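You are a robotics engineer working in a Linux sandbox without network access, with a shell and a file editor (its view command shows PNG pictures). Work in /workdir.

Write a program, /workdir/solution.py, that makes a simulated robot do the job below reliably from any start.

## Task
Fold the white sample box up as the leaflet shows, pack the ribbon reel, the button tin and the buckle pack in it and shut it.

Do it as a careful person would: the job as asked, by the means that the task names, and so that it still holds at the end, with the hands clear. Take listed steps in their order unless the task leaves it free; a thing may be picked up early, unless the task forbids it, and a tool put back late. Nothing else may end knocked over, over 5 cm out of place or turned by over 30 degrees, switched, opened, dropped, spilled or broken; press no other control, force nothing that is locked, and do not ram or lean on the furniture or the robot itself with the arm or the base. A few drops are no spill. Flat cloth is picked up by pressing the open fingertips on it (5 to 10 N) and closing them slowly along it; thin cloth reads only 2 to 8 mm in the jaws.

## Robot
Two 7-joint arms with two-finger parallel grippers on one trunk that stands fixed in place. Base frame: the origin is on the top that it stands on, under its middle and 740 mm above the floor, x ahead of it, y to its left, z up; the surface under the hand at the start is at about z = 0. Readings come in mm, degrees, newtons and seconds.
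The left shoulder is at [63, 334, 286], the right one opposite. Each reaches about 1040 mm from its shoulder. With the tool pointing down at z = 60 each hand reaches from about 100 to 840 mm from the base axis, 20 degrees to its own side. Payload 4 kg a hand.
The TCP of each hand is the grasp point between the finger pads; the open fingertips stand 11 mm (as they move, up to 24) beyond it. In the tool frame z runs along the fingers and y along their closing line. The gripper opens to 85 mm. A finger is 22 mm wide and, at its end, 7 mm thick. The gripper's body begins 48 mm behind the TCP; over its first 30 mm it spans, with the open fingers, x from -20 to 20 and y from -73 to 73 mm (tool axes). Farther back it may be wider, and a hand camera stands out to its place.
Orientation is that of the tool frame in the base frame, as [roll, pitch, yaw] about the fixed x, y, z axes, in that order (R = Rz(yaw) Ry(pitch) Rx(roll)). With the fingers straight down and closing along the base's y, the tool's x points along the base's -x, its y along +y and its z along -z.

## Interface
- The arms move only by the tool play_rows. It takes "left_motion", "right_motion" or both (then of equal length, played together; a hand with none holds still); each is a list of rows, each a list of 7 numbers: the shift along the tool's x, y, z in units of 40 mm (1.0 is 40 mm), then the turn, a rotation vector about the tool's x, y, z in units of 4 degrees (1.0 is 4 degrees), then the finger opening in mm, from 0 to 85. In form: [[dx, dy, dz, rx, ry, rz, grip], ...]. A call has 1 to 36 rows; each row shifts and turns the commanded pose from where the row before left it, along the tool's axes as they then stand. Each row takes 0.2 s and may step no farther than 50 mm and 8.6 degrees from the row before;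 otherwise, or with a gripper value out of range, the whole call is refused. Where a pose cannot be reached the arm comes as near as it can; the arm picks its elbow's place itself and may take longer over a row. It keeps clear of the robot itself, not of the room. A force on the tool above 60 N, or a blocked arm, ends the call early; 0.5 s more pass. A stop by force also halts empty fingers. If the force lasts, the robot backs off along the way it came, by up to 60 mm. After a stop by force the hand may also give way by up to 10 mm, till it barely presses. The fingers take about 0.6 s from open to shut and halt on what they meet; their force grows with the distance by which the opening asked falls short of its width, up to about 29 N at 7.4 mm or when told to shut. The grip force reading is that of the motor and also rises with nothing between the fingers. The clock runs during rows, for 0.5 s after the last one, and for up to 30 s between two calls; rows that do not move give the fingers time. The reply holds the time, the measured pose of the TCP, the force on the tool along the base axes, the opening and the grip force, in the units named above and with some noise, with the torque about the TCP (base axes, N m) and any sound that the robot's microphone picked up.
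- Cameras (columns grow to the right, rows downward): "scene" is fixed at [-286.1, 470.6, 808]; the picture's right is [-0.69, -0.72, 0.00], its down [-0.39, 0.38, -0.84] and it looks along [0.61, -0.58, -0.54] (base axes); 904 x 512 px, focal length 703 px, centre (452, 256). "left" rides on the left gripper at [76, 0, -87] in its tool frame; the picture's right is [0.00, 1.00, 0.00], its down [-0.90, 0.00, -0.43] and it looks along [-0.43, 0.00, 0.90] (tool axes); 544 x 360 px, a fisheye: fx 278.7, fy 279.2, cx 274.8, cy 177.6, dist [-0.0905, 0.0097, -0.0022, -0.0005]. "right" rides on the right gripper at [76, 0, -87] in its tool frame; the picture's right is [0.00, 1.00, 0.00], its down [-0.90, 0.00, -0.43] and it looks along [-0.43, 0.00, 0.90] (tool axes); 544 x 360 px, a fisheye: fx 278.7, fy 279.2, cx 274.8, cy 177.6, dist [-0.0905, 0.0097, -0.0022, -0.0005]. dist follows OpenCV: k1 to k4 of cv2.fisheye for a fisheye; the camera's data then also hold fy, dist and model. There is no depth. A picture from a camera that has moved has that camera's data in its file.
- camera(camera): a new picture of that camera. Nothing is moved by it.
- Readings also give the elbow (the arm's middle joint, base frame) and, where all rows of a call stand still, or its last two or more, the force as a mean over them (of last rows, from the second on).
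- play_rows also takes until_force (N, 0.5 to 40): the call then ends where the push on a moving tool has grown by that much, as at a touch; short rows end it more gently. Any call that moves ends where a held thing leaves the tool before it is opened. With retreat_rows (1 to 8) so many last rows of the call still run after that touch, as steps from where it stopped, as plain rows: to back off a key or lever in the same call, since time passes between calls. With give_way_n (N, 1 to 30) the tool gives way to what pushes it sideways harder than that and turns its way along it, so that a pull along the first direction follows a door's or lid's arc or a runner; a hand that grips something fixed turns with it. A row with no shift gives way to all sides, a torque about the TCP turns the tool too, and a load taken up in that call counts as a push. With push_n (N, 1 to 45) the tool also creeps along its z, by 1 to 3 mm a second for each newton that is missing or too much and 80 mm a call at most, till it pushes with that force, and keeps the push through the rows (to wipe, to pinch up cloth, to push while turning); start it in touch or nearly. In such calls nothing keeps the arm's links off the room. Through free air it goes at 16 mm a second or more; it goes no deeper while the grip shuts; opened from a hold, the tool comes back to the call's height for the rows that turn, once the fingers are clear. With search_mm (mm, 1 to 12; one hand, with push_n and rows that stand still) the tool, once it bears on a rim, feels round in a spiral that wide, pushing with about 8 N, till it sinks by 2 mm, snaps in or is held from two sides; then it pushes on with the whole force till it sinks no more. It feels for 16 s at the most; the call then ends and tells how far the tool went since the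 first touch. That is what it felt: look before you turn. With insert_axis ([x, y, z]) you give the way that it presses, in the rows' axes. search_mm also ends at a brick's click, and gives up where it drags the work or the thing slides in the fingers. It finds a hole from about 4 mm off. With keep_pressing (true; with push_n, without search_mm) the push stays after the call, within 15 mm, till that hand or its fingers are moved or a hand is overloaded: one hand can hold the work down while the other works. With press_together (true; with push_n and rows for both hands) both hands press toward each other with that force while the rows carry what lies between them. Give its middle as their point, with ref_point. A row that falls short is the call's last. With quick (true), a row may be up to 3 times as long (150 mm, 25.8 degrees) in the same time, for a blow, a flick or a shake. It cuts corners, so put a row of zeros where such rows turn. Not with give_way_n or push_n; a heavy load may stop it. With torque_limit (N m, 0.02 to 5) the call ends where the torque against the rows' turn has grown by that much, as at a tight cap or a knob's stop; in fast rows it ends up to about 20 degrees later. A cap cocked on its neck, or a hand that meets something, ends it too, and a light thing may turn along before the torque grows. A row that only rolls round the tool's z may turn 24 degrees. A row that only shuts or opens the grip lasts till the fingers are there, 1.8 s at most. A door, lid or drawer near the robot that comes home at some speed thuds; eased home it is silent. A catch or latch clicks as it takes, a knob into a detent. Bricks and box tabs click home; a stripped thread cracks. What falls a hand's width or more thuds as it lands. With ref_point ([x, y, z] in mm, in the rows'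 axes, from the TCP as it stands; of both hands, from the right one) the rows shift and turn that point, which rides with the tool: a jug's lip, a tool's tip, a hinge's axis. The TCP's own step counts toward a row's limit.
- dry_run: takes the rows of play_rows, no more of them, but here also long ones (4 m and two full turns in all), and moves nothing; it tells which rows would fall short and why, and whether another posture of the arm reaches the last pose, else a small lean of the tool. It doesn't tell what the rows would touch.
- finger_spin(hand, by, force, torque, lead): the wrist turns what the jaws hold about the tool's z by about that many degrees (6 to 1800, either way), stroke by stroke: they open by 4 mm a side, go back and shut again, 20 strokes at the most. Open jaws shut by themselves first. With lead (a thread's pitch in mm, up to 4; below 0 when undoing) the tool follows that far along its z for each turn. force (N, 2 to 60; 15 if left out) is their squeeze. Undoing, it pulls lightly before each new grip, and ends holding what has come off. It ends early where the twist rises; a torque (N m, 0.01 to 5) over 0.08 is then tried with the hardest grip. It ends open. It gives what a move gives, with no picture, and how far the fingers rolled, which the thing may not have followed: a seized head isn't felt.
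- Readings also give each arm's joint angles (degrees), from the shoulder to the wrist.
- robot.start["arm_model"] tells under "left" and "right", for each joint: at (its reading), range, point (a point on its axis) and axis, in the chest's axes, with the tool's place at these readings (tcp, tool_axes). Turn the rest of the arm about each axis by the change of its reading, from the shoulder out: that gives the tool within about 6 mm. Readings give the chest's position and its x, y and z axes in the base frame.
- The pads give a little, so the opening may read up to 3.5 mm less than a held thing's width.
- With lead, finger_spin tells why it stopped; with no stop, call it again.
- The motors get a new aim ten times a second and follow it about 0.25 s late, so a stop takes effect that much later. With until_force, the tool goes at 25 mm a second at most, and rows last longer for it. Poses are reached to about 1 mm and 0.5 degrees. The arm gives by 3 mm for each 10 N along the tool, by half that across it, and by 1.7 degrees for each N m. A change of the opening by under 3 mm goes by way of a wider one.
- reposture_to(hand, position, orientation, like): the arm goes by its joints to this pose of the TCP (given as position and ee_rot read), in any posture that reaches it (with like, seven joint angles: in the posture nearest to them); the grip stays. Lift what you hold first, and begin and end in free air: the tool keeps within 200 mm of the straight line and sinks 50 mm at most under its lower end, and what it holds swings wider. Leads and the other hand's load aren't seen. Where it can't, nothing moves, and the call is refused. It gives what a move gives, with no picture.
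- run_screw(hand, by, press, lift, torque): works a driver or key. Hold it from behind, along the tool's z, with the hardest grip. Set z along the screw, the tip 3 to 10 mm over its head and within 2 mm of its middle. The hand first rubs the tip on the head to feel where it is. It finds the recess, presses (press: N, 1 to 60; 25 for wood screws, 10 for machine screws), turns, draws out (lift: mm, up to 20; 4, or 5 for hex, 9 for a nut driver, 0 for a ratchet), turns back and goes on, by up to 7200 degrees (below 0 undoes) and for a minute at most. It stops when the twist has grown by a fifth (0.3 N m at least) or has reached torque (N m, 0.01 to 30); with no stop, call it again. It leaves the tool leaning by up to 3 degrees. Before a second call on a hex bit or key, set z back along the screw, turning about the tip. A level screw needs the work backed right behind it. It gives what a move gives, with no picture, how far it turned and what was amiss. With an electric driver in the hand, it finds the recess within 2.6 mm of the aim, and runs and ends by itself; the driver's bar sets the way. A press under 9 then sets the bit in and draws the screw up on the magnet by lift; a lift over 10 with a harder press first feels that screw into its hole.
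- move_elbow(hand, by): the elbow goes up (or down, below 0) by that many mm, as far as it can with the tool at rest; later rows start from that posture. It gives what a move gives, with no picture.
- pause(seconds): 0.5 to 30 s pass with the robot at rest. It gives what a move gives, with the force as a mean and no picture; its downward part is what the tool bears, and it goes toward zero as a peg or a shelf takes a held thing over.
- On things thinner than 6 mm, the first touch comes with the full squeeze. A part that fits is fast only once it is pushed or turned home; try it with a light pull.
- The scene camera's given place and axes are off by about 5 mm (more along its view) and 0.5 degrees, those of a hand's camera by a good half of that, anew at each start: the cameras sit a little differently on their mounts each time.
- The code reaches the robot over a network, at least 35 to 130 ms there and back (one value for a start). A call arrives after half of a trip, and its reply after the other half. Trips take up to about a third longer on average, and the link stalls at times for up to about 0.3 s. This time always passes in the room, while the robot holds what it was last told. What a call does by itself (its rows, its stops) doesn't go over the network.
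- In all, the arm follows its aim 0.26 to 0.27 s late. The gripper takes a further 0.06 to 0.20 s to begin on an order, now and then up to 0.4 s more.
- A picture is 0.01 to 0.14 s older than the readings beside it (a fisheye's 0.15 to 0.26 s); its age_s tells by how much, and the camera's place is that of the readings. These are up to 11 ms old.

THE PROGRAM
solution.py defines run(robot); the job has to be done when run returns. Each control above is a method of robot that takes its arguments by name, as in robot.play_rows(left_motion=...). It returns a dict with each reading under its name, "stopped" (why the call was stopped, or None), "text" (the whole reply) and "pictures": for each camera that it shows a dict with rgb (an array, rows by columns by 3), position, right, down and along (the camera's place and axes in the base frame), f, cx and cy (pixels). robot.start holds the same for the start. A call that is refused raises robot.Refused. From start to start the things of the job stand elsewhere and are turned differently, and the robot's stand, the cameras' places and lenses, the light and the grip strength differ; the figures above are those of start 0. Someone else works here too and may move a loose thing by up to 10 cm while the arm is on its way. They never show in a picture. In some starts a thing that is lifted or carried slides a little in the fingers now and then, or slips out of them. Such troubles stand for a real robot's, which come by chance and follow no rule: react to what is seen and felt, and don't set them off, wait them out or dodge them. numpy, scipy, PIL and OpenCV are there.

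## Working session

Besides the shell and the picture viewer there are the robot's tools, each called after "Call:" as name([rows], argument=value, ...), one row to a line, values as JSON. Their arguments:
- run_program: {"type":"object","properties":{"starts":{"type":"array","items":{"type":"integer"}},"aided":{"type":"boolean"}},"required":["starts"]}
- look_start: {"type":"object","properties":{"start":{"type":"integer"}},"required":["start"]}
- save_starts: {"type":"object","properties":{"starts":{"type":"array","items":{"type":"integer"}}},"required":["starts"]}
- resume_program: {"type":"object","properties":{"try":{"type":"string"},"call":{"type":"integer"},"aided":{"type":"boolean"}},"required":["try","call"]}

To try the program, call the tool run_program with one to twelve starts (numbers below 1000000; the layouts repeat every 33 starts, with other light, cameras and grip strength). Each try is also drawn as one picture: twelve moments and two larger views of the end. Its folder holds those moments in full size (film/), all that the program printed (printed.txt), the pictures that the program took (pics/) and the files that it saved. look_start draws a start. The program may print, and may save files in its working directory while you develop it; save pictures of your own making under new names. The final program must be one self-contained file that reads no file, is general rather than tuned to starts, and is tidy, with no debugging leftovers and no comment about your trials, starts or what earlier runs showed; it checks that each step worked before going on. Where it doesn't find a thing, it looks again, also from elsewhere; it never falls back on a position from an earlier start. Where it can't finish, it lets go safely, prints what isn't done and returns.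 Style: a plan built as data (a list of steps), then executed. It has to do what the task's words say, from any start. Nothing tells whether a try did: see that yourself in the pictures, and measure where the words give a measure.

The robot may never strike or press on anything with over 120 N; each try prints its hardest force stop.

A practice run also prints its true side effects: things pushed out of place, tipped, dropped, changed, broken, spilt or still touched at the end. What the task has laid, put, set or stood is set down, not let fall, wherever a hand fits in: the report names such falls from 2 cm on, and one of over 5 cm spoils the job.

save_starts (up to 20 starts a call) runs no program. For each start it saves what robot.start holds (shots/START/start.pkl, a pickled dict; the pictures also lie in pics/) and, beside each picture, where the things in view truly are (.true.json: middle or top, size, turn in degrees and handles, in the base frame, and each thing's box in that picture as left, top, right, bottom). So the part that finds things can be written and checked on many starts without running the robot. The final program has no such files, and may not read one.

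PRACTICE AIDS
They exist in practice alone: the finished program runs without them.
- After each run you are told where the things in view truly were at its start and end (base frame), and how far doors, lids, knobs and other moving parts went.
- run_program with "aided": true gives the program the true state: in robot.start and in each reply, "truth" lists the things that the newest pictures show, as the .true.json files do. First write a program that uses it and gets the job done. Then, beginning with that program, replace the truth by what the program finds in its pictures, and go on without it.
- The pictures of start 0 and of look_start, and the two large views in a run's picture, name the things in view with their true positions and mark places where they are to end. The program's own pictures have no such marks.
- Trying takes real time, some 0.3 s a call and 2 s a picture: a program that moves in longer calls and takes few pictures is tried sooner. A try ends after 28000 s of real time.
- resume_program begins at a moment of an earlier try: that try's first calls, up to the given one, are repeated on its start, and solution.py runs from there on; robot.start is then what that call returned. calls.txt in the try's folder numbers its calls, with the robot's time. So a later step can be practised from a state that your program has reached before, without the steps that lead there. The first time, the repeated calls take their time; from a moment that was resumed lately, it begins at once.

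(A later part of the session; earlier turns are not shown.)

```bash
cd /workdir; cat dev/d_sight.py
```

```text
# ---------------------------------------------------------------- seeing

CAMERAS = HANDS + ("scene",)


class View:
    """A picture as planes of lightness and colour; what the robot itself hides is NaN in them."""

    def __init__(self, camera, data, balls):
        self.camera = camera
        self.position = vec(*data["position"])
        self.axes = np.array([data[key] for key in ("right", "down", "along")])
        self.focal, self.centre = vec(data["f"], data.get("fy", data["f"])), vec(data["cx"], data["cy"])
        self.lens = data.get("dist")
        rgb = data["rgb"].astype(np.float32)
        red, green, blue = np.log(cv2.GaussianBlur(rgb, (0, 0), 1.2) + 4).transpose(2, 0, 1)
        self.light = np.log(cv2.GaussianBlur(rgb, (0, 0), 0.6).mean(2) + 4)
        self.green, self.warm, self.red = green - 0.58 * red - 0.42 * blue, red - blue, red - green
        self.plain = (np.maximum(red, green) < np.log(246)) & (self.light > np.log(60)) & (self.warm < 0.48)
        self.rays = self.cast_rays()
        self.hidden = self.covered(balls)
        self.light[self.hidden] = np.nan
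        self.planes = {}

    def bent(self, angle):
        """How far from the middle, in focal lengths, a ray at this angle to the axis lands."""
        if self.lens is None:
            return np.tan(np.minimum(angle, 1.4))
        return angle * np.polyval([*self.lens[::-1], 1], np.minimum(angle, 1.3) ** 2)

    def cast_rays(self):
        """The directions of every third pixel."""
        height, width = self.light.shape
        flat = (np.mgrid[1:height:3, 1:width:3][::-1].transpose(1, 2, 0) - self.centre) / self.focal
        angles = np.linspace(0, 1.3, 200)
        angle = np.interp(np.linalg.norm(flat, axis=2), self.bent(angles), angles)[..., None]
        return np.dstack([np.sin(angle) * unit(flat + 1e-9), np.cos(angle)]) @ self.axes

    def in_full(self, mask):
        return cv2.resize(mask.astype(np.uint8), self.light.shape[::-1], interpolation=cv2.INTER_NEAREST) > 0

    def covered(self, balls):
        to = balls[:, :3] - self.position
        grazing = (to ** 2).sum(1) - balls[:, 3] ** 2
        apart = grazing > 45 ** 2
        return self.in_full((self.rays @ to[apart].T > np.sqrt(grazing[apart])).any(2) | (self.rays @ self.axes[2] < cos(59)))

    def bare_table(self, room):
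        """The pixels that would show the table if the box were not there."""
        heights = np.arange(0, min(self.position[2], 280), 35)
        points = self.position + np.multiply.outer(heights - self.position[2], self.rays / np.minimum(self.rays[..., 2:], -1e-3))
        return self.in_full((room.on_table(points[0]) > 8) & (room.look_up(room.space, points) > 15).all(0)) & ~self.hidden

    def project(self, points, error=np.zeros(6)):
        """Pixels of points; error is the shift and turn of the camera on its mount."""
        q = ((points - self.position) @ self.axes.T - error[:3]) @ turn(error[3:])
        off_axis = np.hypot(q[..., :1], q[..., 1:2]) + 1e-9
        return self.centre + self.focal * q[..., :2] / off_axis * self.bent(np.arctan2(off_axis, q[..., 2:]))

    @staticmethod
    def read(plane, pixels):
        return cv2.remap(plane, pixels.astype(np.float32), None, cv2.INTER_LINEAR, borderValue=np.nan)


def mean_seen(values):
    return np.nansum(values, 0) / np.maximum(np.isfinite(values).sum(0), 1)


def level_grid(middle, cells, step, z=0.0):
    """Points (x, y, 3) of a level square with so many cells each way from its middle."""
    grid = np.mgrid[-cells:cells + 1, -cells:cells + 1, :1][..., 0].transpose(1, 2, 0) * float(step)
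    return grid + vec(middle[0], middle[1], z)


def match(evidence, points, weights, middle, span, yaws, step):
    """The pose within span of middle at which the weighted points gather the most evidence, and how much."""
    cells, rim = int(span / step), int(np.hypot(points[:, 0], points[:, 1]).max() / step) + 1
    scores = np.zeros((len(yaws), 2 * cells + 1, 2 * cells + 1))
    for z in np.unique(points[:, 2]):
        layer = evidence(level_grid(middle, cells + rim, step, z)).astype(np.float32)
        here = points[:, 2] == z
        for score, yaw in zip(scores, yaws):
            kernel = np.zeros((2 * rim + 1, 2 * rim + 1), np.float32)
            np.add.at(kernel, tuple(np.round(points[here] @ spin(yaw).T / step).astype(int).T[:2] + rim), weights[here])
            score += cv2.matchTemplate(layer, kernel, cv2.TM_CCORR)
    k, i, j = np.unravel_index(scores.argmax(), scores.shape)
    return vec(middle[0] + (i - cells) * step, middle[1] + (j - cells) * step, yaws[k]), scores.max()


def pattern(outlines, band, step, z=0.0, depth=None):
    """Points in a flat shape (to some depth) that weigh 1 in all, and points round it that weigh -1."""
    grid = level_grid((0, 0), int((max(abs(o).max() for o in outlines) + band) / step) + 1, step, z)
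    filled = ndimage.binary_closing(np.any([inside(o, grid) for o in outlines], 0))
    core = filled & (ndimage.distance_transform_edt(filled) * step <= (depth or np.inf))
    ring = ~filled & (ndimage.distance_transform_edt(~filled) * step <= band)
    return grid[core | ring], (core / core.sum() - ring / ring.sum())[core | ring]


THINGS = {"ribbon reel": disc(52), "button tin": disc(50), "buckle pack": oblong(42, 75)}
COLOURED = {"ribbon reel": [disc(43)], "button tin": [disc(50)],
            "buckle pack": [oblong(42, 20) + vec(0, y) for y in (-27.5, 27.5)]}
CREASES = [name for name in PANELS if name != "floor"]


def card_rim(step=7):
    """For each panel, points along its edge as cut and the direction out of the panel at each."""
    rims = {}
    for name, (*_, outline) in PANELS.items():
        corners = np.c_[outline, np.full(len(outline), CARD / 2)]
        points, outward = [], []
        for a, b in zip(corners, np.roll(corners, -1, 0)):
            run = along(a, b, step)[1:-1]
            normal = np.cross(unit(b - a), Z)
            points += [*run]
            outward += [normal * np.sign(normal @ (a - corners.mean(0)))] * len(run)
        rims[name] = np.array(points), np.array(outward)
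    tabs = rims["inner"][0]
    tabs[(tabs[:, 1] == INNER_END) & (abs(abs(tabs[:, 0]) - 53) < 18), 1] -= 2.8
    return rims


RIMS = card_rim()


def pierced(outline, eye, rays):
    """Which of the rays from an eye pass through a panel; all in the panel's own frame."""
    corners = np.c_[outline, np.zeros(len(outline))]
    normals = np.cross(np.roll(corners, -1, 0) - corners, Z)
    normals = np.vstack([normals * np.sign(normals[0] @ (corners[0] - corners.mean(0))), -Z, Z])
    gaps = ((np.vstack([corners, 0 * Z, CARD * Z]) - eye) * normals).sum(1)
    rates = rays @ normals.T + 1e-9
    return np.where(rates < 0, gaps / rates, 0).max(1) < np.where(rates > 0, gaps / rates, np.inf).min(1)


class Sight:
    """Finds things in pictures.  It keeps an estimate, with its spread, of the box's pose, of the angles
    of its creases and of how each camera sits on its mount."""

    def __init__(self):
        self.state = np.zeros(3 + len(CREASES) + 6 * len(CAMERAS))
        self.spread = np.diag(np.r_[np.full(3 + len(CREASES), 0.2), [1.6, 1.6, 3.6, 0.2, 0.2, 0.25] * 2, 6, 6, 10, 0.6, 0.6, 0.6] ** 2)
        self.table_green, self.room = {}, None

    @property
    def box(self):
        return self.state[:3].copy()

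    @property
    def angles(self):
        return dict(zip(CREASES, self.state[3:]))

    @staticmethod
    def mount(camera):
        return 3 + len(CREASES) + 6 * CAMERAS.index(camera) + np.arange(6)

    def expect(self, index, value, doubt):
        self.state[index] = value
        self.spread[index, :] = self.spread[:, index] = 0
        self.spread[index, index] = np.square(doubt)

    def expect_box(self, pose, doubt):
        self.expect([0, 1, 2], pose, vec(doubt, doubt, doubt / 3))

    def expect_angle(self, name, angle, doubt):
        self.expect(3 + CREASES.index(name), angle, doubt)

    def learn_table_colour(self, views):
        """For each camera: the table is the greenest of the large, dull areas."""
        for camera in CAMERAS:
            green = np.concatenate([v.green[v.plain & ~v.hidden] for v in views if v.camera == camera])
            counts, edges = np.histogram(green, 200, (-0.1, 0.1))
            counts = ndimage.gaussian_filter1d(counts.astype(float), 2)
            peaks = np.flatnonzero((counts == ndimage.maximum_filter1d(counts, 9)) & (counts > 0.2 * counts.max()))
            self.table_green[camera] = edges[peaks[-1]]

    def plane(self, view, kind):
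        """How much each pixel looks like a kind of thing."""
        if kind not in view.planes:
            view.planes[kind] = np.where(view.hidden, np.nan, self.likeness(view, kind)).astype(np.float32)
        return view.planes[kind].copy()

    def likeness(self, view, kind):
        tint = view.green - self.table_green[view.camera]
        table = view.plain & (abs(tint) < 0.014) & ~view.hidden
        usual, warmth = (np.median(view.light[table]), np.median(view.warm[table])) if table.sum() > 2000 else (5.0, 0.25)
        table &= view.light < usual + 0.27
        if kind == "table":
            return table
        if kind == "card":
            return 1.0 * (~table & (view.light > usual + 0.05) & (view.warm < 0.42)) - table
        if kind == "covered table":
            signs = [(view.light - usual - 0.28) / 0.04, (-0.011 - tint) / 0.005, (view.warm - warmth - 0.13) / 0.05]
            return np.clip(np.max(signs, 0), -1, 1) * (view.light > usual - 1) * (view.bare_table(self.room) if self.room else 1)
        if kind == "board":
            value = np.clip((usual - view.light) / 0.3, -0.5, 1) + np.clip(tint / 0.025, -1, 1)
            return np.where((abs(tint) > 0.07) | (view.warm > 0.48), 1, value)
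        if kind == "ribbon reel":
            return (view.red > 0.5) & (tint < -0.25) & (view.warm - view.red < 0.25)
        if kind == "button tin":
            return ndimage.binary_fill_holes((tint > 0.075) & (view.red < 0.03) & (abs(view.warm - 0.18) < 0.22))
        return (view.warm < -0.1) & (tint < -0.03)

    def pixels(self, view, points):
        return view.project(points, self.state[self.mount(view.camera)])

    def silhouette(self, view, angles=()):
        """Where the box should be in a view, with some of its creases at other angles."""
        mask = np.zeros(view.light.shape, np.uint8)
        for name, (R, t) in panel_frames({**self.angles, **dict(angles)}).items():
            border = self.pixels(view, place(self.box, BORDERS[name] @ R.T + t))
            cv2.fillPoly(mask, [np.round(border * 8).astype(np.int32)], 1, shift=3)
        return mask

    def evidence(self, views, kind, at_box=None):
        """A function that tells how much points of the room look like a kind of thing in these views;
        at_box is what the box's own pixels are to count as."""
        planes = [self.plane(view, kind) for view in views]
        for view, plane in zip(views, planes if at_box is not None else []):
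            plane[cv2.dilate(self.silhouette(view), np.ones((7, 7), np.uint8)) > view.hidden] = at_box
        return lambda points: mean_seen(np.array([v.read(plane, self.pixels(v, points)) for v, plane in zip(views, planes)]))

    def find_table(self, views):
        """The table's pose, with y toward either long edge."""
        evidence = self.evidence(views, "table")
        pose, _ = match(evidence, *pattern([TABLE], 80, 16), (0, 0), 800, np.arange(0, 180, 2.0), 16)
        return match(evidence, *pattern([TABLE], 24, 6, depth=24), pose, 42, pose[2] + np.arange(-3, 3.1, 0.5), 6)

    def find_leaflet(self, views, table):
        """The pose of the middle of the leaflet's lower edge, with y the way that it leans."""
        points, weights = pattern([oblong(LEAFLET_W, 264)], 33, 11)
        height = np.round((points[:, 1] + 132) / 33) / 9
        points = points[:, :1] * X + (height + 1 / 18)[:, None] * LEAFLET_TOP
        points[:, 2] = np.maximum(points[:, 2], 0)
        evidence = self.evidence(views, "card", -1)
        yaws = table[2] + np.r_[np.arange(-48, 49, 6), np.arange(132, 229, 6)]
        pose, _ = match(evidence, points, weights, table, 500, yaws, 12)
        return match(evidence, points, weights, pose, 25, pose[2] + np.arange(-6, 6.1, 1.5), 5)

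    def find_blank(self, views, table):
        outlines = [panel[3] for panel in PANELS.values()]
        evidence = self.evidence(views, "card")
        pose, _ = match(evidence, *pattern(outlines, 24, 8, depth=40), table, 600, np.arange(0, 360, 4.0), 8)
        return match(evidence, *pattern(outlines, 12, 3, depth=12), pose, 24, pose[2] + np.arange(-4, 4.1), 3)

    def find_thing(self, views, name, middle, span, base, by_colour=True):
        """The pose of a trimming that rests at the height base, told by its colour or else by its outline."""
        evidence = self.evidence(views, name) if by_colour else self.evidence(views, "covered table", -1)
        outlines, top, round_ = COLOURED[name] if by_colour else [THINGS[name]], base + THING_HEIGHT, len(THINGS[name]) > 4
        yaws = [0.0] if round_ else np.arange(0, 180, 12.0)
        pose, _ = match(evidence, *pattern(outlines, 20, 4, top), middle, span, yaws, 4)
        yaws = [0.0] if round_ else pose[2] + np.arange(-14, 15, 2)
        pose, score = match(evidence, *pattern(outlines, 8, 1, top - 6), pose, 14, yaws, 1)
        return pose, score if by_colour else score - 0.45

    def find_board(self, views, middle):
        return match(self.evidence(views, "board"), *pattern([BOARD], 12, 3, BOARD_HEIGHT, 18), middle, 120,
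                     np.arange(0, 180, 2.0), 3)

    def find_clutter(self, views, table, leaflet, board):
        """Points of the table that it is covered at, by other things than the box, the leaflet and the board."""
        grid = place(table, level_grid((0, 0), 125, 6))
        covered = self.evidence(views, "table")(grid) < 0.08
        known = (cKDTree(place(self.box, card_points({}))).query(grid)[0] < 20) | (oblong_distance(BOARD, unplace(board, grid)) < 15)
        known |= oblong_distance(oblong(LEAFLET_W, LEAFLET_HEEL[1]), unplace(leaflet, grid) - LEAFLET_HEEL / 2) < 30
        known |= np.min([segment_distance(grid, a, b) - r for a, b, r in POLE + FEET], 0) < 15
        covered &= ~known & (oblong_distance(TABLE, unplace(table, grid)) < 0)
        return grid[ndimage.binary_opening(covered, np.ones((7, 7)))]

    def outline(self, view):
        """Where the box's outline should run in a view: a function of the state that gives its points in
        the box frame, and the direction out of the box at each, in the picture."""
        eye, frames = unplace(self.box, view.position), panel_frames(self.angles)
        faces, ends, owners = [], [], []
        for name, (R, t) in frames.items():
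            rim, outward = RIMS[name]
            sight = rim - (eye - t) @ R
            face = rim - CARD / 2 * np.sign(sight[:, 2] * (sight * outward).sum(1))[:, None] * Z
            past = unit(np.cross(sight, np.cross(outward, Z)))
            past *= np.sign((past * outward).sum(1))[:, None]
            faces.append(face)
            ends.append(np.array([face, face + np.cross(outward, Z), face + 0.4 * past]) @ R.T + t)
            owners += [name] * len(rim)
        ends = np.concatenate(ends, 1)
        at, ahead, out = self.pixels(view, place(self.box, ends))
        normal = unit((ahead - at)[:, ::-1] * vec(1, -1) + 1e-9)
        normal *= np.sign((normal * (out - at)).sum(1))[:, None]
        beside = view.read(np.float32(self.silhouette(view)), at[:, None] + vec(-5, -3, 3.5, 6)[:, None] * normal[:, None])
        which = (beside[:, :2] > 0.5).all(1) & (beside[:, 2:] < 0.5).all(1)
        for name, (R, t) in frames.items():
            which[which] = ~pierced(PANELS[name][3], (eye - t) @ R, (ends[2, which] - eye) @ R)
        faces, owners = np.vstack(faces)[which], np.array(owners)[which]

        def points(state):
            return np.vstack([faces[owners == name] @ R.T + t for name, (R, t) in panel_frames(dict(zip(CREASES, state[3:]))).items()])
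        return points, normal[which]

    def search(self, views, span):
        """Moves the estimate, by up to span, to where the outline best parts card from table."""
        planes = [self.plane(view, "covered table") for view in views]
        for step in (span / 12, span / 40):
            offsets = np.mgrid[-12:13, -12:13, -6:7].reshape(3, -1).T * vec(step, step, step / 3)
            poses, score = self.box + offsets, np.zeros(len(offsets))
            for view, plane in zip(views, planes):
                points, normal = self.outline(view)
                if len(normal):
                    at = self.pixels(view, place_each(poses, points(self.state)[::3]))
                    across = (2 + 0.6 * step) * normal[::3]
                    score += np.nansum(view.read(plane, at - across) - view.read(plane, at + across), 1)
            self.expect_box(poses[score.argmax()], 1.5 * step)

    def favours(self, views, angles, rather_than):
        """From -1 to 1: how much better one set of angles than another explains the views."""
        votes = []
        for view in views:
            sign = self.silhouette(view, angles).astype(int) - self.silhouette(view, rather_than)
            clear = cv2.erode(np.uint8(sign != 0), np.ones((5, 5), np.uint8)) > view.hidden
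            votes.append((sign * self.plane(view, "covered table"))[clear])
        votes = np.concatenate(votes)
        return votes.sum() / (np.count_nonzero(votes) + 200)

    def likeliest(self, views, candidates):
        """Of some sets of the creases' angles, the one that best parts card from table; or none, if none is
        clearly better than the estimate."""
        planes = [np.nan_to_num(self.plane(view, "covered table")) for view in views] if candidates else []

        def score(angles):
            return sum(np.vdot(self.silhouette(view, angles), plane) for view, plane in zip(views, planes)) + 100 * (not angles)
        return max([{}, *candidates], key=score)

    def edges(self, view, reach):
        """Measures across the outline for a step in lightness that parts card from table.  Gives the offsets
        found, how they change with the state, and how many places were in view."""
        points, normal = self.outline(view)
        if not len(normal):
            return np.zeros(0), np.zeros((0, len(self.state))), 0

        def pixels(state):
            return view.project(place(state[:3], points(state)), state[self.mount(view.camera)])
        at = pixels(self.state)
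        steps = np.arange(-reach - 5, reach + 5.1, 0.5)
        across = at[:, None] + steps[:, None] * normal[:, None]
        lines = np.exp(view.read(view.light, across[:, 6:-6]))
        seen = np.isfinite(lines).all(1)
        lines = np.nan_to_num(lines, nan=1.0)
        covered = np.nan_to_num(view.read(self.plane(view, "covered table"), across))
        parting = np.clip(ndimage.correlate1d(covered, np.repeat([1, 0, -1], (7, 3, 7)) / 14, 1)[:, 8:-8], 0, 1)
        fall, steps = (lines[:, :-4] - lines[:, 4:]) / lines.max(1, keepdims=True), steps[8:-8]
        merit = np.sqrt(abs(fall)) * np.where(fall > 0, 1, parting) * (0.3 + parting)
        best = (merit * (1 - 0.5 * (steps / (reach + 1)) ** 2))[:, 2:-2].argmax(1) + 2
        peak = np.take_along_axis(fall, best[:, None] + np.arange(-2, 3), 1)
        peak *= np.sign(peak[:, 2:3])
        _, slope, curve = np.polynomial.polynomial.polyfit(np.linspace(-1, 1, 5), peak.T, 2)
        summit = -slope / np.minimum(2 * curve, -1e-6)
        offset = steps[best] + summit
        good = seen & (peak[:, 2] > 0.05) & (abs(summit) < 0.8) & (lines.min(1) > 40)
        slopes = np.zeros((len(at), len(self.state)))
        for i in np.r_[:3 + len(CREASES), self.mount(view.camera)]:
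            slopes[:, i] = ((pixels(self.state + 0.1 * np.eye(len(self.state))[i]) - at) * normal).sum(1) / 0.1
        return offset[good], slopes[good], seen.sum()

    def fit(self, views):
        """Improves the estimate by the box's outline in these views.  Gives the share of the outline that
        agrees with it, and how many places of it were in view."""
        before, belief = self.state.copy(), np.linalg.inv(self.spread)
        for reach, scale in ((10, 4.0), (6, 2.0), (4, 1.0), (3, 0.7)):
            offsets, slopes, counts = zip(*[self.edges(view, reach) for view in views])
            offsets, slopes, change = np.concatenate(offsets), np.vstack(slopes), np.zeros(len(before))
            for _ in range(6):
                misfit = offsets - slopes @ change
                weighted = slopes.T / (1 + (misfit / scale) ** 2) ** 2 / (2.5 * scale) ** 2
                knowledge = belief + weighted @ slopes
                change = np.linalg.solve(knowledge, weighted @ offsets + belief @ (before - self.state))
            self.state += change
        self.spread = np.linalg.inv(knowledge)
        return (abs(misfit) < 1.5).sum() / max(sum(counts), 1), sum(counts)
```

```bash
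cd /workdir; cat dev/z_dev.py dev/off.py dev/mk.sh dev/seg.sh; cat tmp/pl.sh; ls runs | tail -20; ls runs/079_start64 | head -40
```

```text
# ================================================================ development glue
import pickle, base64, traceback, sys
np.set_printoptions(precision=1, suppress=True, linewidth=220)
SHORT = {"front wall": "front", "wall top": "top", "inner wall": "inner", "back wall": "back", "lid flap": "flap",
         "left lid wing": "left wing", "right lid wing": "right wing", "": "box"}
LOG, LOOKS, DEV = open("log.txt", "w"), [], {}
def log(*a): print(*a, file=LOG, flush=True)
def abbr(n): return ''.join(w[0] for w in n.split()) if ' ' in n else n


class Spy:
    def __init__(self, robot, count=0):
        self.r, self.count, self.T, self.Refused, self.start, self.told, self.pics = robot, count, {}, robot.Refused, robot.start, {}, []
        self.keep(robot.start)

    def keep(self, reply):
        self.seen = set()
        for t in reply.get("truth") or []:
            n = t["name"].replace("white sample box", "").strip()
            self.T[SHORT.get(n, n)] = t
            self.seen.add(SHORT.get(n, n))

    def true_box(self):
        b = self.T.get("box")
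        return vec(*b["centre"][:2], b["yaw"]) if b else None

    def __getattr__(self, name):
        def call(**k):
            reply = getattr(self.r, name)(**k)
            self.count += 1
            self.keep(reply)
            if name == "dry_run":
                if "short" in reply["text"] or not DEV.get("dry"): log("  DRY", reply["text"][:200]); DEV["dry"] = 1
                return reply
            if name == "camera":
                self.pics.append(self.count)
                return reply
            job = DEV["job"]; f = sys._getframe(1); names = []
            while f and len(names) < 3:
                if f.f_code.co_name not in ("play", "shift", "wrapped", "call"): names.append(f.f_code.co_name)
                f = f.f_back
            s = f"  [{self.count} t{reply['clock']:.0f}] {'<'.join(names[:2])}"
            for hand in HANDS:
                if hand + "_motion" in k or name == "pause" and not (job.held and job.held[0] == hand):
                    F = vec(*reply.get(hand + "_mean force", reply[hand + "_contact_force"]))
                    s += f" {hand[0].upper()}{unplace(job.box, vec(*reply[hand + '_position']))} F{F @ spin(job.box[2])} g{reply[hand + '_finger_gap']:.0f}"
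            off = [round(np.linalg.norm(posture(h, vec(*reply[h + '_position'])[None], Rotation.from_euler('xyz', reply[h + '_ee_rot'], degrees=True).as_matrix()[None])[1][0] - reply[h + '_elbow'])) for h in HANDS]
            if max(off) > 60 or name == "move_elbow": s += f" E{off[0]}/{off[1]}"
            for h in HANDS:
                if h + "_motion" in k or k.get("hand") == h:
                    q = vec(*reply[h + "_joint angles"])
                    if q[1] < 3 or abs(q[2]) > 45 or DEV.get("joints"): s += f" J{np.round(q).astype(int)}"
            if job.held: s += f" H{reply[job.held[0] + '_contact_force'][2]:.0f}"
            if reply.get("heard"): s += f" HEARD {reply['heard']}"
            if reply.get("stopped"): s += " touch" if "as was asked" in reply["stopped"] else " STOP " + reply["stopped"][:110]
            m = re.search(r"\(row[^)]*short[^)]*\)", reply["text"]) or re.search(r".{0,50}(short|could not|can't).{0,50}", reply["text"])
            if m: s += " TEXT " + m[0][:90]; DEV["short"] = DEV.get("short", 0) + 1
            if "would meet" in reply["text"]:
                keep, job.arms.reply = job.arms.reply, reply
                a, b = (job.arms.centres(h)[0] for h in HANDS); job.arms.reply = keep
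                G = cdist(a, b) - ARM_RADII - ARM_RADII[:, None]; s += f" BALLS {G.min():.0f} {np.unravel_index(G.argmin(), G.shape)}".replace("np.int64", "")
                s += " elbow off " + str([round(np.linalg.norm(posture(h, *(x[None] for x in (vec(*reply[h + '_position']), Rotation.from_euler('xyz', reply[h + '_ee_rot'], degrees=True).as_matrix())))[1][0] - reply[h + '_elbow'])) for h in HANDS])
            ch = {n: t["now"] for n, t in self.T.items() if "now" in t and abs(t["now"] - self.told.get(n, 0)) > 1.5}
            self.told.update(ch)
            s += " | " + " ".join(f"{abbr(n)}={a:.0f}" for n, a in ch.items())
            if "box" in self.seen:
                b = self.true_box()
                if np.abs(b - self.told.get("_", 0)).max() > 2.5: s += f" box{b}"; self.told["_"] = b
                if self.T["box"]["tilt"] > 1: s += f" tilt{self.T['box']['tilt']}"
            log(s)
            return reply
        return call


def wrap_method(cls, name, before=None, after=None):
    plain = getattr(cls, name)
    def wrapped(self, *a, **k):
        token = before(self, *a, **k) if before else None
        try:
            out = plain(self, *a, **k)
        except (Trouble, Moved) as e:
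            if not getattr(e, "told", 0): e.told = 1; log(f"!! {name}: {type(e).__name__} {e}"); DEV["troubles"].append(f"{DEV['spy'].count}:{DEV.get('step')}:{str(e)[:40] or 'moved'}")
            raise
        if after: after(self, out, token, *a, **k)
        return out
    setattr(cls, name, wrapped)


def before_fit(sight, views):
    spy = DEV["spy"]
    LOOKS.append(dict(count=spy.count, calls=[v.call for v in views], cams=[v.camera for v in views], balls=[v.balls for v in views], state=sight.state.copy(), spread=sight.spread.copy(),
                      green=dict(sight.table_green), T=dict(spy.T), seen=set(spy.seen), step=DEV.get("step")))
    return sight.box
def after_fit(sight, out, old, views):
    spy = DEV["spy"]; b = spy.true_box(); s = f"  fit@{spy.count} share {out[0]:.2f} n{out[1]} moved{sight.box - old} sd{np.sqrt(np.diag(sight.spread)[:3])}"
    if b is not None and "box" in spy.seen:
        e = sight.box - b; e[2] = wrap(e[2]); s += f" ERR{e}"; DEV["err"].append(np.hypot(*e[:2]))
        s += " " + " ".join(f"{abbr(n)}:{a:.0f}/{spy.T[n]['now']:.0f}" for n, a in sight.angles.items() if n in spy.seen and abs(a - spy.T[n]["now"]) > 6)
    log(s)
wrap_method(Sight, "fit", before_fit, after_fit)
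wrap_method(Sight, "favours", None, lambda s, out, t, *a: log(f"  favours {out:.2f}"))
wrap_method(Sight, "search", lambda s, *a: s.box, lambda s, out, t, *a: log(f"  search moved {s.box - t}"))
def after_likely(s, out, t, views, cands):
    if cands: log("  likeliest", out, "true", {n: round(DEV["spy"].T[n]["now"]) for n in cands[0] if n in DEV["spy"].T})
wrap_method(Sight, "likeliest", None, after_likely)
def after_thing(s, out, t, views, name, *a):
    T = DEV["spy"].T.get(name)
    log(f"  find {name}@{DEV['spy'].count} {out[0]} score {out[1]:.2f}", T and f"true {T['centre']} yaw {T['yaw']} tilt {T['tilt']}")
wrap_method(Sight, "find_thing", None, after_thing)
def after_view(v, out, t, camera, data, balls): v.call, v.balls = DEV["spy"].count, balls
wrap_method(View, "__init__", None, after_view)
def before_step(job, step):
    DEV["step"] = abbr(step.name) + step.action[0]; log(f"== {step} at call {DEV['spy'].count}, box {job.box}")
for action in ("fold", "tuck_in", "curl", "lock", "swing_up", "shut", "pack"): wrap_method(Job, action, before_step)
def before_slide(job, legs):
    DEV["step"] = "slide"; DEV["slides"] += 1; log("== slide", *[f"{h} {g.P[-1]} {p[0]}->{p[-1]} ({len(p)})" for h, g, p in legs])
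wrap_method(Job, "slide", before_slide)
def save_state(job, todo):
    spy = DEV["spy"]
    state = dict(count=spy.count, T=spy.T, clock=job.arms.reply['clock'], sight={k: v for k, v in job.sight.__dict__.items() if k != 'room'}, room=DEV["room"], angles=job.angles, loose=job.loose, packed=job.packed,
                 placed=job.placed, held=job.held and job.held[0], gap=job.arms.gap, todo=[str(s) for s in todo])
    pickle.dump(state, open(f"state{spy.count:04d}.pkl", "wb")); pickle.dump(LOOKS, open("looks.pkl", "wb"))
    if DEV.get("until") and DEV["until"](job, todo): raise SystemExit
wrap_method(Job, "next_step", save_state)
def keep_room(room, *a): DEV["room"] = a
wrap_method(Room, "__init__", keep_room)
final_run, plain_init, plain_survey, plain_plan = run, Job.__init__, Job.survey, make_plan


def run(robot):
    global make_plan
    state = pickle.loads(base64.b64decode(STATE[min(STATE, key=lambda t: abs(t - robot.start["clock"] * 1.01))])) if STATE and robot.start["clock"] > 1 else None
    spy = Spy(robot, state["count"] if state else 0)
    DEV.update(spy=spy, troubles=[], err=[0], slides=0)
    def init(job, robot):
        plain_init(job, robot); DEV["job"] = job
        if state:
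            spy.T = {**state["T"], **spy.T}
            job.sight.__dict__.update(state["sight"]); job.room = job.sight.room = Room(*state["room"]); job.arms.gap = state["gap"]
            job.angles, job.loose, job.packed, job.placed = (state[k] for k in ("angles", "loose", "packed", "placed"))
            job.held = state["held"] and (state["held"], None)
            job.survey = lambda: None
    Job.__init__ = init
    if state: make_plan = lambda: [s for s in plain_plan() if str(s) in state["todo"] or s.name == "front" and "roll and lock: front" in state["todo"]]
    try:
        final_run(spy)
    except SystemExit:
        pass
    except Exception:
        log(traceback.format_exc()); print(traceback.format_exc()[-500:])
    pickle.dump(LOOKS, open("looks.pkl", "wb"))
    print(f"calls {spy.count} t{DEV['job'].arms.reply['clock']:.0f} cpu{time.process_time():.0f} slides {DEV['slides']} maxerr {max(DEV['err']):.1f} short {DEV.get('short', 0)}", *DEV["troubles"][:8], sep="; ")
"""offline harness"""
import sys,glob,json,pickle,time,re; sys.path.insert(0,'/workdir/dev')
from layouts import *
for f in ('a_core','d_sight','b_ways','e_plan'): exec(open(f'/workdir/dev/{f}.py').read())
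np.set_printoptions(precision=1,suppress=True,linewidth=200)
def data(f):
    c=json.load(open(f[:-4]+'.json')); c['rgb']=np.ascontiguousarray(cv2.imread(f)[...,::-1]); return c
CAM_AT=vec(76,0,-87); CAM_AX=np.array([[0,1,0],[-0.903,0,-0.43],[-0.43,0,0.903]])
def tool_of(c):
    R=np.array([c[k] for k in ('right','down','along')]).T@CAM_AX
    return vec(*c['position'])-R@CAM_AT,R
def balls_of(tools,gap=85):
    out=[FIXED_BALLS]
    for h,(p,R) in tools.items():
        out.append(np.c_[arm_centres(h,hand_centres(p[None],R[None],gap),posture(h,p[None],R[None])[1])[0],ARM_RADII])
    return np.vstack(out)
def survey_views(n):
    fs=sorted(glob.glob(f'/workdir/runs/048_start{n}/pics/*.png')); cs=[(f[:-4].split('_')[-1],data(f)) for f in fs]
    tools={h:tool_of(c) for h,c in cs[:2]}; views=[]
    for i,(h,c) in enumerate(cs):
        if i==3: tools['right']=tool_of(cs[6][1])
        if h in HANDS: tools[h]=tool_of(c)
        views.append(View(h,c,balls_of(tools)))
    return views
def true_pose(T):
    b=T['white sample box']; pts=[(vec(0,0),vec(*b['centre'][:2]))]
    for k,(x,y) in {'lid':(0,219.05),'lid flap':(0,322),'inner wall':(0,-169.5),'right side':(122.25,0),'left side':(-122.25,0),'front wall':(0,-112.1),'back wall':(0,112.1),'wall top':(0,-141)}.items():
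        if 'white sample box '+k in T: pts.append((vec(x,y),vec(*T['white sample box '+k]['centre'][:2])))
    a,c=(np.array(v) for v in zip(*pts)); A=(a-a.mean(0))@vec(1,0)+1j*((a-a.mean(0))@vec(0,1)); C=(c-c.mean(0))@np.array([1,1j])
    yaw=np.degrees(np.angle((C*A.conj()).sum())) if len(a)>2 else b['yaw']
    return vec(*(c.mean(0)-spin(yaw)[:2,:2]@a.mean(0)),yaw)
def diff(a,b): return vec(a[0]-b[0],a[1]-b[1],wrap(a[2]-b[2]))
SURVEYS=(33,34,35,36,38,42,43,47,49,50,55,64)
ROOMS=(0,1,2,3,5,9,10,14,16,17,22,31)
def load_room(n):
    d=pickle.load(open(f'/workdir/tmp/room{n}.pkl','rb')); return Room(d['table'],d['leaflet'],d['board'],d['clutter']),d
def draw_room(room,boxes=(),label='',scale=3.0,pts=()):
    nx,ny=int(800/scale),int(460/scale)
    G=place(room.table,np.mgrid[-nx:nx,-ny:ny,:1][...,0].transpose(1,2,0)*scale)
    im=np.dstack([room.look_up(room.plan,G),room.look_up(room.space,G+20*Z),room.look_up(room.space,G+120*Z)]).transpose(1,0,2)[::-1]
    im=np.ascontiguousarray((np.clip(im,0,8)*20+70).astype(np.uint8))
    px=lambda p:(unplace(room.table,p)[...,:2]/scale*vec(1,-1)+vec(nx,ny))
    cv2.polylines(im,[px(place(room.table,np.c_[TABLE,np.zeros(4)])).astype(np.int32)],True,(0,0,0))
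    for h in HANDS:
        cv2.circle(im,tuple(px(SHOULDER[h]).astype(int)),int(715/scale),(0,140,0) if h=='left' else (160,0,160)); cv2.putText(im,h[0].upper(),tuple(px(SHOULDER[h]).astype(int)+[-5,5]),0,0.5,(255,255,255),2)
    cv2.arrowedLine(im,tuple(px(vec(0,0,0)).astype(int)),tuple(px(vec(120,0,0)).astype(int)),(0,0,0))
    for pose,col in boxes:
        for name,(*_,o) in PANELS.items(): cv2.polylines(im,[px(place(pose,np.c_[o,np.zeros(len(o))])).astype(np.int32)],True,col,2 if name=='floor' else 1)
    for p,col in pts: cv2.circle(im,tuple(px(vec(p[0],p[1],0)).astype(int)),1,col,-1)
    cv2.putText(im,label,(5,ny*2-6),0,0.55,(0,0,255),2)
    return im
def sheet(tiles,k=3,f='/workdir/tmp/col.png'):
    while len(tiles)%k: tiles.append(tiles[0]*0)
    cv2.imwrite(f,np.vstack([np.hstack(tiles[i:i+k]) for i in range(0,len(tiles),k)]))
def run_dir(suffix): return sorted(glob.glob(f'/workdir/runs/*{suffix}'))[-1]
def look_files(d):
    calls=[int(l.split()[0]) for l in open(d+'/calls.txt') if 'camera' in l]
    fs=[f for f in sorted(glob.glob(d+'/pics/*.png'),key=lambda f:int(f.split('/')[-1].split('_')[0])) if '/000_' not in f]
    return dict(zip(calls[-len(fs):],fs))
def load_looks(suffix):
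    d=run_dir(suffix); return d,pickle.load(open(d+'/looks.pkl','rb')),look_files(d)
def views_of(l,files): return [View(c,data(files[k]),b) for c,k,b in zip(l['cams'],l['calls'],l['balls'])]
def room_of(d): return Room(*pickle.load(open(sorted(glob.glob(d+'/state*.pkl'))[0],'rb'))['room'])
def sight_of(l,true=False,room=None):
    s=Sight(); s.room=room; s.state,s.spread,s.table_green=l['state'].copy(),l['spread'].copy(),l['green']
    if true:
        for n in CREASES:
            if n in l['T']: s.state[3+CREASES.index(n)]=l['T'][n]['now']
    return s
#!/bin/bash
# usage: mk.sh final | mk.sh [extra.py] [run_suffix@call ...]
cd /workdir
cat dev/a_core.py dev/d_sight.py dev/b_ways.py dev/e_plan.py dev/f_job.py > solution.py
if [ "$1" != final ]; then { cat dev/z_dev.py; echo; python3 dev/states.py "$@"; } >> solution.py; fi
python3 -c "import ast;ast.parse(open('solution.py').read())" && (python3 -m pyflakes solution.py 2>/dev/null | head); wc -c solution.py
#!/bin/bash
# seg.sh run_suffix from_pattern n [drop pattern]
d=$(ls -d /workdir/runs/*$1 | tail -1)
awk "/$2/,0" $d/log.txt | grep -vE "${4:-let_go|go<hover|come_down|park|stay<hold|hold<begin}" | sed -E 's/<work_through//; s/\[ +/[/g; s/ +/ /g; s/ t[0-9]+\]/]/; s/\. / /g; s/\.\]/]/g; s/ sd\[[^]]*\]//; s/stopped in row/row/; s/; the commanded pose.*one//' | cut -c1-${W:-170} | head -${3:-40}
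#!/bin/bash
cd /workdir; export OMP_NUM_THREADS=1 OPENBLAS_NUM_THREADS=1
printf "%s\n" "$@" | timeout 570 xargs -P2 -n3 python3 tmp/t7.py 2>&1 | grep -v "^plan" | sort -n
070_start33
070_start36
070_start49
070_start55
071_start36
072_start36
073_start33
074_start33
075_start55
076_start55
077_start55
078_start55
079_start37
079_start40
079_start44
079_start47
079_start51
079_start54
079_start64
079_start88
calls.txt
film
film.png
log.txt
looks.pkl
pics
printed.txt
solution.py
state0015.pkl
state0078.pkl
state0110.pkl
state0118.pkl
state0126.pkl
state0134.pkl
state0142.pkl
```

```bash
cd /workdir; grep -E "^==|^!!" runs/079_start64/log.txt | cut -c1-220; echo; grep -E "^==|^!!" runs/079_start47/log.txt | cut -c1-220 | tail -22; echo; grep -E "^==|^!!" runs/079_start88/log.txt | cut -c1-200 | head -20; ls runs/079_start47/*.pkl runs/079_start88/*.pkl; head -c 1500 runs/079_start64/calls.txt; cat tmp/t7.py
```

```text
== slide right [40. 30. 27.] [109.9 131.4 128.4]->[109.9 111.4 128.4] (2)
== fold: right side at call 38, box [110.7 117.6 128.2]
== slide right [96.5 45.  52. ] [111.4 116.3 129. ]->[ 31.4 136.3  99. ] (7) left [96.5 55.1 49.8] [ 31.4 136.3  99. ]->[-208.6  -63.7   79. ] (14)
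!! slide: Trouble there is no free path for the left hand
== slide left [96.5 55.1 49.8] [ 33.2 136.8  99.4]->[-91.8  91.8 149.4] (13) right [96.5 10.1 49.8] [-91.8  91.8 149.4]->[-246.8  -43.2  244.4] (20)
!! slide: Trouble there is no free path for the left hand
== slide left [96.5 55.1 49.8] [ 33.3 137.1  99.5]->[-106.7   77.1  149.5] (13) right [96.5 10.1 49.8] [-106.7   77.1  149.5]->[-246.7  -42.9  239.5] (19)
!! slide: Trouble there is no free path for the left hand
== slide left [96.5 55.1 49.8] [ 33.5 137.   99.5]->[-106.5   77.   149.5] (13) right [96.5 10.1 49.8] [-106.5   77.   149.5]->[-246.5  -43.   244.5] (20)
!! slide: Trouble there is no free path for the left hand
== slide left [96.5 55.1 49.8] [ 33.5 137.2  99.5]->[-106.5   77.2  149.5] (13) right [96.5 10.1 49.8] [-106.5   77.2  149.5]->[-246.5  -42.8  239.5] (19)
!! slide: Trouble there is no free path for the left hand
== slide left [96.5 55.1 49.8] [ 33.6 137.1  99.4]->[-106.4   77.1  149.4] (13) right [96.5 10.1 49.8] [-106.4   77.1  149.4]->[-246.4  -42.9  244.4] (20)
!! slide: Trouble there is no free path for the left hand

== fold: right side at call 15, box [  40.2 -162.6    5. ]
== slide left [96.5  0.  52. ] [  39.9 -163.1    5.2]->[179.9 136.9 -29.8] (16)
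== fold: left side at call 70, box [179.1 137.6 -29.8]
== tuck in: right front ear at call 106, box [181.7 134.9 -29. ]
== tuck in: right back ear at call 124, box [180.2 134.6 -28.8]
== slide right [-96.5   0.   52. ] [181.4 135.5 -28.6]->[ 201.4  -44.5 -178.6] (31)
== tuck in: left back ear at call 173, box [ 201.8  -43.7 -178.6]
== tuck in: left front ear at call 198, box [ 200.9  -44.2 -178.7]
== slide right [-96.5  45.   52. ] [ 201.1  -43.8 -178.6]->[121.1 156.2 -93.6] (19) right [96.5 45.  52. ] [121.1 156.2 -93.6]->[201.1 216.2  -8.6] (19)
== curl: front at call 262, box [201.1 214.2  -8.7]
!! curl: Trouble there is no free path for the left hand
== curl: front at call 274, box [201.2 213.6  -8.8]
!! curl: Trouble there is no free path for the left hand
== curl: front at call 282, box [201.  213.7  -8.8]
!! curl: Trouble there is no free path for the left hand
== curl: front at call 290, box [201.4 213.7  -8.8]
!! curl: Trouble there is no free path for the left hand
== curl: front at call 298, box [201.5 214.1  -8.7]
!! curl: Trouble there is no free path for the left hand
== curl: front at call 305, box [201.1 214.   -8.8]
!! curl: Trouble there is no free path for the left hand

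== fold: left side at call 15, box [120.8 160.4 176.5]
== slide right [-96.5 -45.   52. ] [119.1 160.8 177. ]->[ 299.1 -259.2  157. ] (27)
== fold: right side at call 76, box [ 303.6 -255.5  156.9]
!! fold: Trouble there is no free path for the left hand
== fold: right side at call 93, box [ 303.3 -256.   156.5]
!! fold: Trouble there is no free path for the left hand
== fold: right side at call 110, box [ 303.2 -256.3  156.5]
!! fold: Trouble there is no free path for the left hand
== fold: right side at call 131, box [ 302.5 -256.8  156.8]
== tuck in: right front ear at call 171, box [ 303.5 -257.5  157. ]
== tuck in: left front ear at call 188, box [ 303.4 -257.5  157. ]
== tuck in: left back ear at call 214, box [ 303.3 -260.1  156.5]
== slide left [-96.5  34.9  49.8] [ 301.3 -257.4  156.8]->[126.3 -97.4  71.8] (43) right [96.5  0.  52. ] [126.3 -97.4  71.8]->[ 281.3 -337.4   21.8] (13)
== tuck in: right back ear at call 291, box [ 278.7 -334.9   21.9]
== curl: front at call 317, box [ 278.3 -334.9   22. ]
== lock: front at call 360, box [ 279.9 -335.8   22.2]
== fold: left wing at call 379, box [ 279.7 -336.6   22. ]
== fold: flap at call 420, box [ 276.6 -329.5   21.7]
== fold: right wing at call 456, box [ 275.  -329.6   21.3]
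== swing up: back at call 481, box [ 275.7 -330.    21.9]
runs/079_start47/looks.pkl
runs/079_start47/state0015.pkl
runs/079_start47/state0054.pkl
runs/079_start47/state0106.pkl
runs/079_start47/state0124.pkl
runs/079_start47/state0155.pkl
runs/079_start47/state0198.pkl
runs/079_start47/state0225.pkl
runs/079_start47/state0274.pkl
runs/079_start47/state0282.pkl
runs/079_start47/state0290.pkl
runs/079_start47/state0298.pkl
runs/079_start47/state0305.pkl
runs/079_start88/looks.pkl
runs/079_start88/state0015.pkl
runs/079_start88/state0054.pkl
runs/079_start88/state0093.pkl
runs/079_start88/state0110.pkl
runs/079_start88/state0131.pkl
runs/079_start88/state0171.pkl
runs/079_start88/state0188.pkl
runs/079_start88/state0214.pkl
runs/079_start88/state0247.pkl
runs/079_start88/state0317.pkl
runs/079_start88/state0360.pkl
runs/079_start88/state0379.pkl
runs/079_start88/state0420.pkl
runs/079_start88/state0456.pkl
runs/079_start88/state0481.pkl
runs/079_start88/state0508.pkl
runs/079_start88/state0542.pkl
runs/079_start88/state0566.pkl
runs/079_start88/state0590.pkl
runs/079_start88/state0615.pkl
1 3.5 s play_rows
2 5.5 s play_rows
3 7.1 s play_rows
4 7.5 s camera
5 11.2 s play_rows
6 11.6 s camera
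7 15.3 s play_rows
8 15.7 s camera
9 16.7 s play_rows
10 17.2 s camera
11 21.0 s play_rows
12 21.5 s camera
13 25.3 s play_rows
14 25.8 s camera
15 26.3 s camera
16 33.2 s play_rows
17 36.2 s play_rows
18 37.6 s play_rows
19 38.1 s camera
20 38.2 s camera
21 38.2 s camera
22 39.6 s play_rows
23 40.4 s play_rows
24 41.2 s play_rows
25 42.0 s play_rows
26 43.4 s play_rows
27 44.6 s play_rows
28 45.8 s play_rows
29 46.8 s play_rows
30 47.5 s play_rows
31 50.8 s play_rows
32 51.9 s play_rows
33 52.4 s camera
34 55.5 s play_rows
35 58.5 s play_rows
36 59.9 s play_rows
37 60.3 s camera
38 60.8 s camera
39 64.2 s play_rows
40 65.0 s play_rows
41 65.4 s camera
42 65.5 s camera
43 65.6 s camera
44 67.0 s play_rows
45 67.7 s play_rows
46 68.5 s play_rows
47 70.1 s play_rows
48 71.5 s play_rows
49 72.2 s play_rows
50 75.2 s play_rows
51 78.3 s play_rows
52 81.2 s play_rows
53 82.7 s move_elbow
54 83.5 s play_rows
55 84.0 s camera
56 84.0 s camera
57 84.1 s camera
58 84.5 s dry_run
59 85.5 s play_rows
60 86.3 s play_rows
61 87.1 s play_rows
62 87.9 s play_rows
63 89.1 s play_rows
64 90.3 s play_rows
65 91.1 s play_rows
66 91.8 s play_rows
67 92.7 s play_rows
68 96.6 s play_rows
69 99.2 s pause
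70 100.0 s play_rows
71 101.0 s play_rows
72 104.2 s play_rows
73 105.0 s play_rows
74 109.5 s pause
75 111.1 s play_rows
76 111.6 s camera
77 111.7 s camera
78 111.8 s camera
79 118.6 s play_rowexec(open('/workdir/dev/off.py').read())
t=time.time(); PLAN=make_plan(); print('plan',time.time()-t,[(s.name,len(s.ways),len(s.holds)) for s in PLAN])
def simulate(n,room,d,draw=True):
    t0=time.time(); pose=d['box'].copy(); angles={}; todo=list(PLAN); rnd=np.random.default_rng(0); log=[]; boxes=[(pose,(0,0,0))]; pts=[]
    final={k:a for s in PLAN if s.stage<7 for k,a in s.result.items()}
    names=list(THINGS)
    for s in todo:
        if s.action=='pack':
            i=names.index(s.name)
            around=np.vstack([vec(0,0,-999)]+[thing_points(k,d['things'][k],9) for k in names[i+1:]])
            card=np.vstack([raised(final)]+[thing_points(k,vec(*SLOTS[k][:2],90),3) for k in names[:i]])
            s.ways=carry_ways(s.name,d['things'][s.name],9,around,card,room)
    fresh=True
    while todo:
        stage=[s for s in todo if s.stage==todo[0].stage]
        costs=[choose(s,pose,room)[0] for s in stage]; k=int(np.argmin(costs))
        walls=bool(wall_ways(angles))
        first=walls and fresh
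        if costs[k]>(5 if walls else 8) or (first and worth(todo,pose,room)<len(todo)*(GAIN-3)):
            fresh=not walls
            legs=best_slide(todo,pose,angles,room,rnd)
            if legs:
                pose=legs[-1][2][-1]+rnd.normal(size=3)*vec(2,2,0.7); boxes.append((pose,[(255,0,0),(0,160,0),(0,0,255),(200,0,200),(0,150,200)][(len(boxes)-1)%5])); log.append('>>'+''.join(h[0].upper()+str(len(p)) for h,g,p in legs))
                pts+=[(p,boxes[-1][1]) for *_,P in legs for p in P]
                costs=[choose(s,pose,room)[0] for s in stage]; k=int(np.argmin(costs))
            if not np.isfinite(costs[k]):
                if legs and len(log)<40: continue
                log.append('STUCK '+str(stage[k])+str(len(stage[k].ways))); break
        fresh=fresh and not walls
        log.append(''.join(w[0] for w in stage[k].name.split())+f'{costs[k]:.0f}'); angles.update(stage[k].result); todo.remove(stage[k])
    print(n,f'{time.time()-t0:.0f}s',' '.join(log),flush=True)
    return draw_room(room,boxes,str(n),pts=pts)
if __name__=='__main__':
    for n in map(int,sys.argv[1:]):
        room,d=load_room(n); cv2.imwrite(f'tmp/plan{n}.png',simulate(n,room,d))
```

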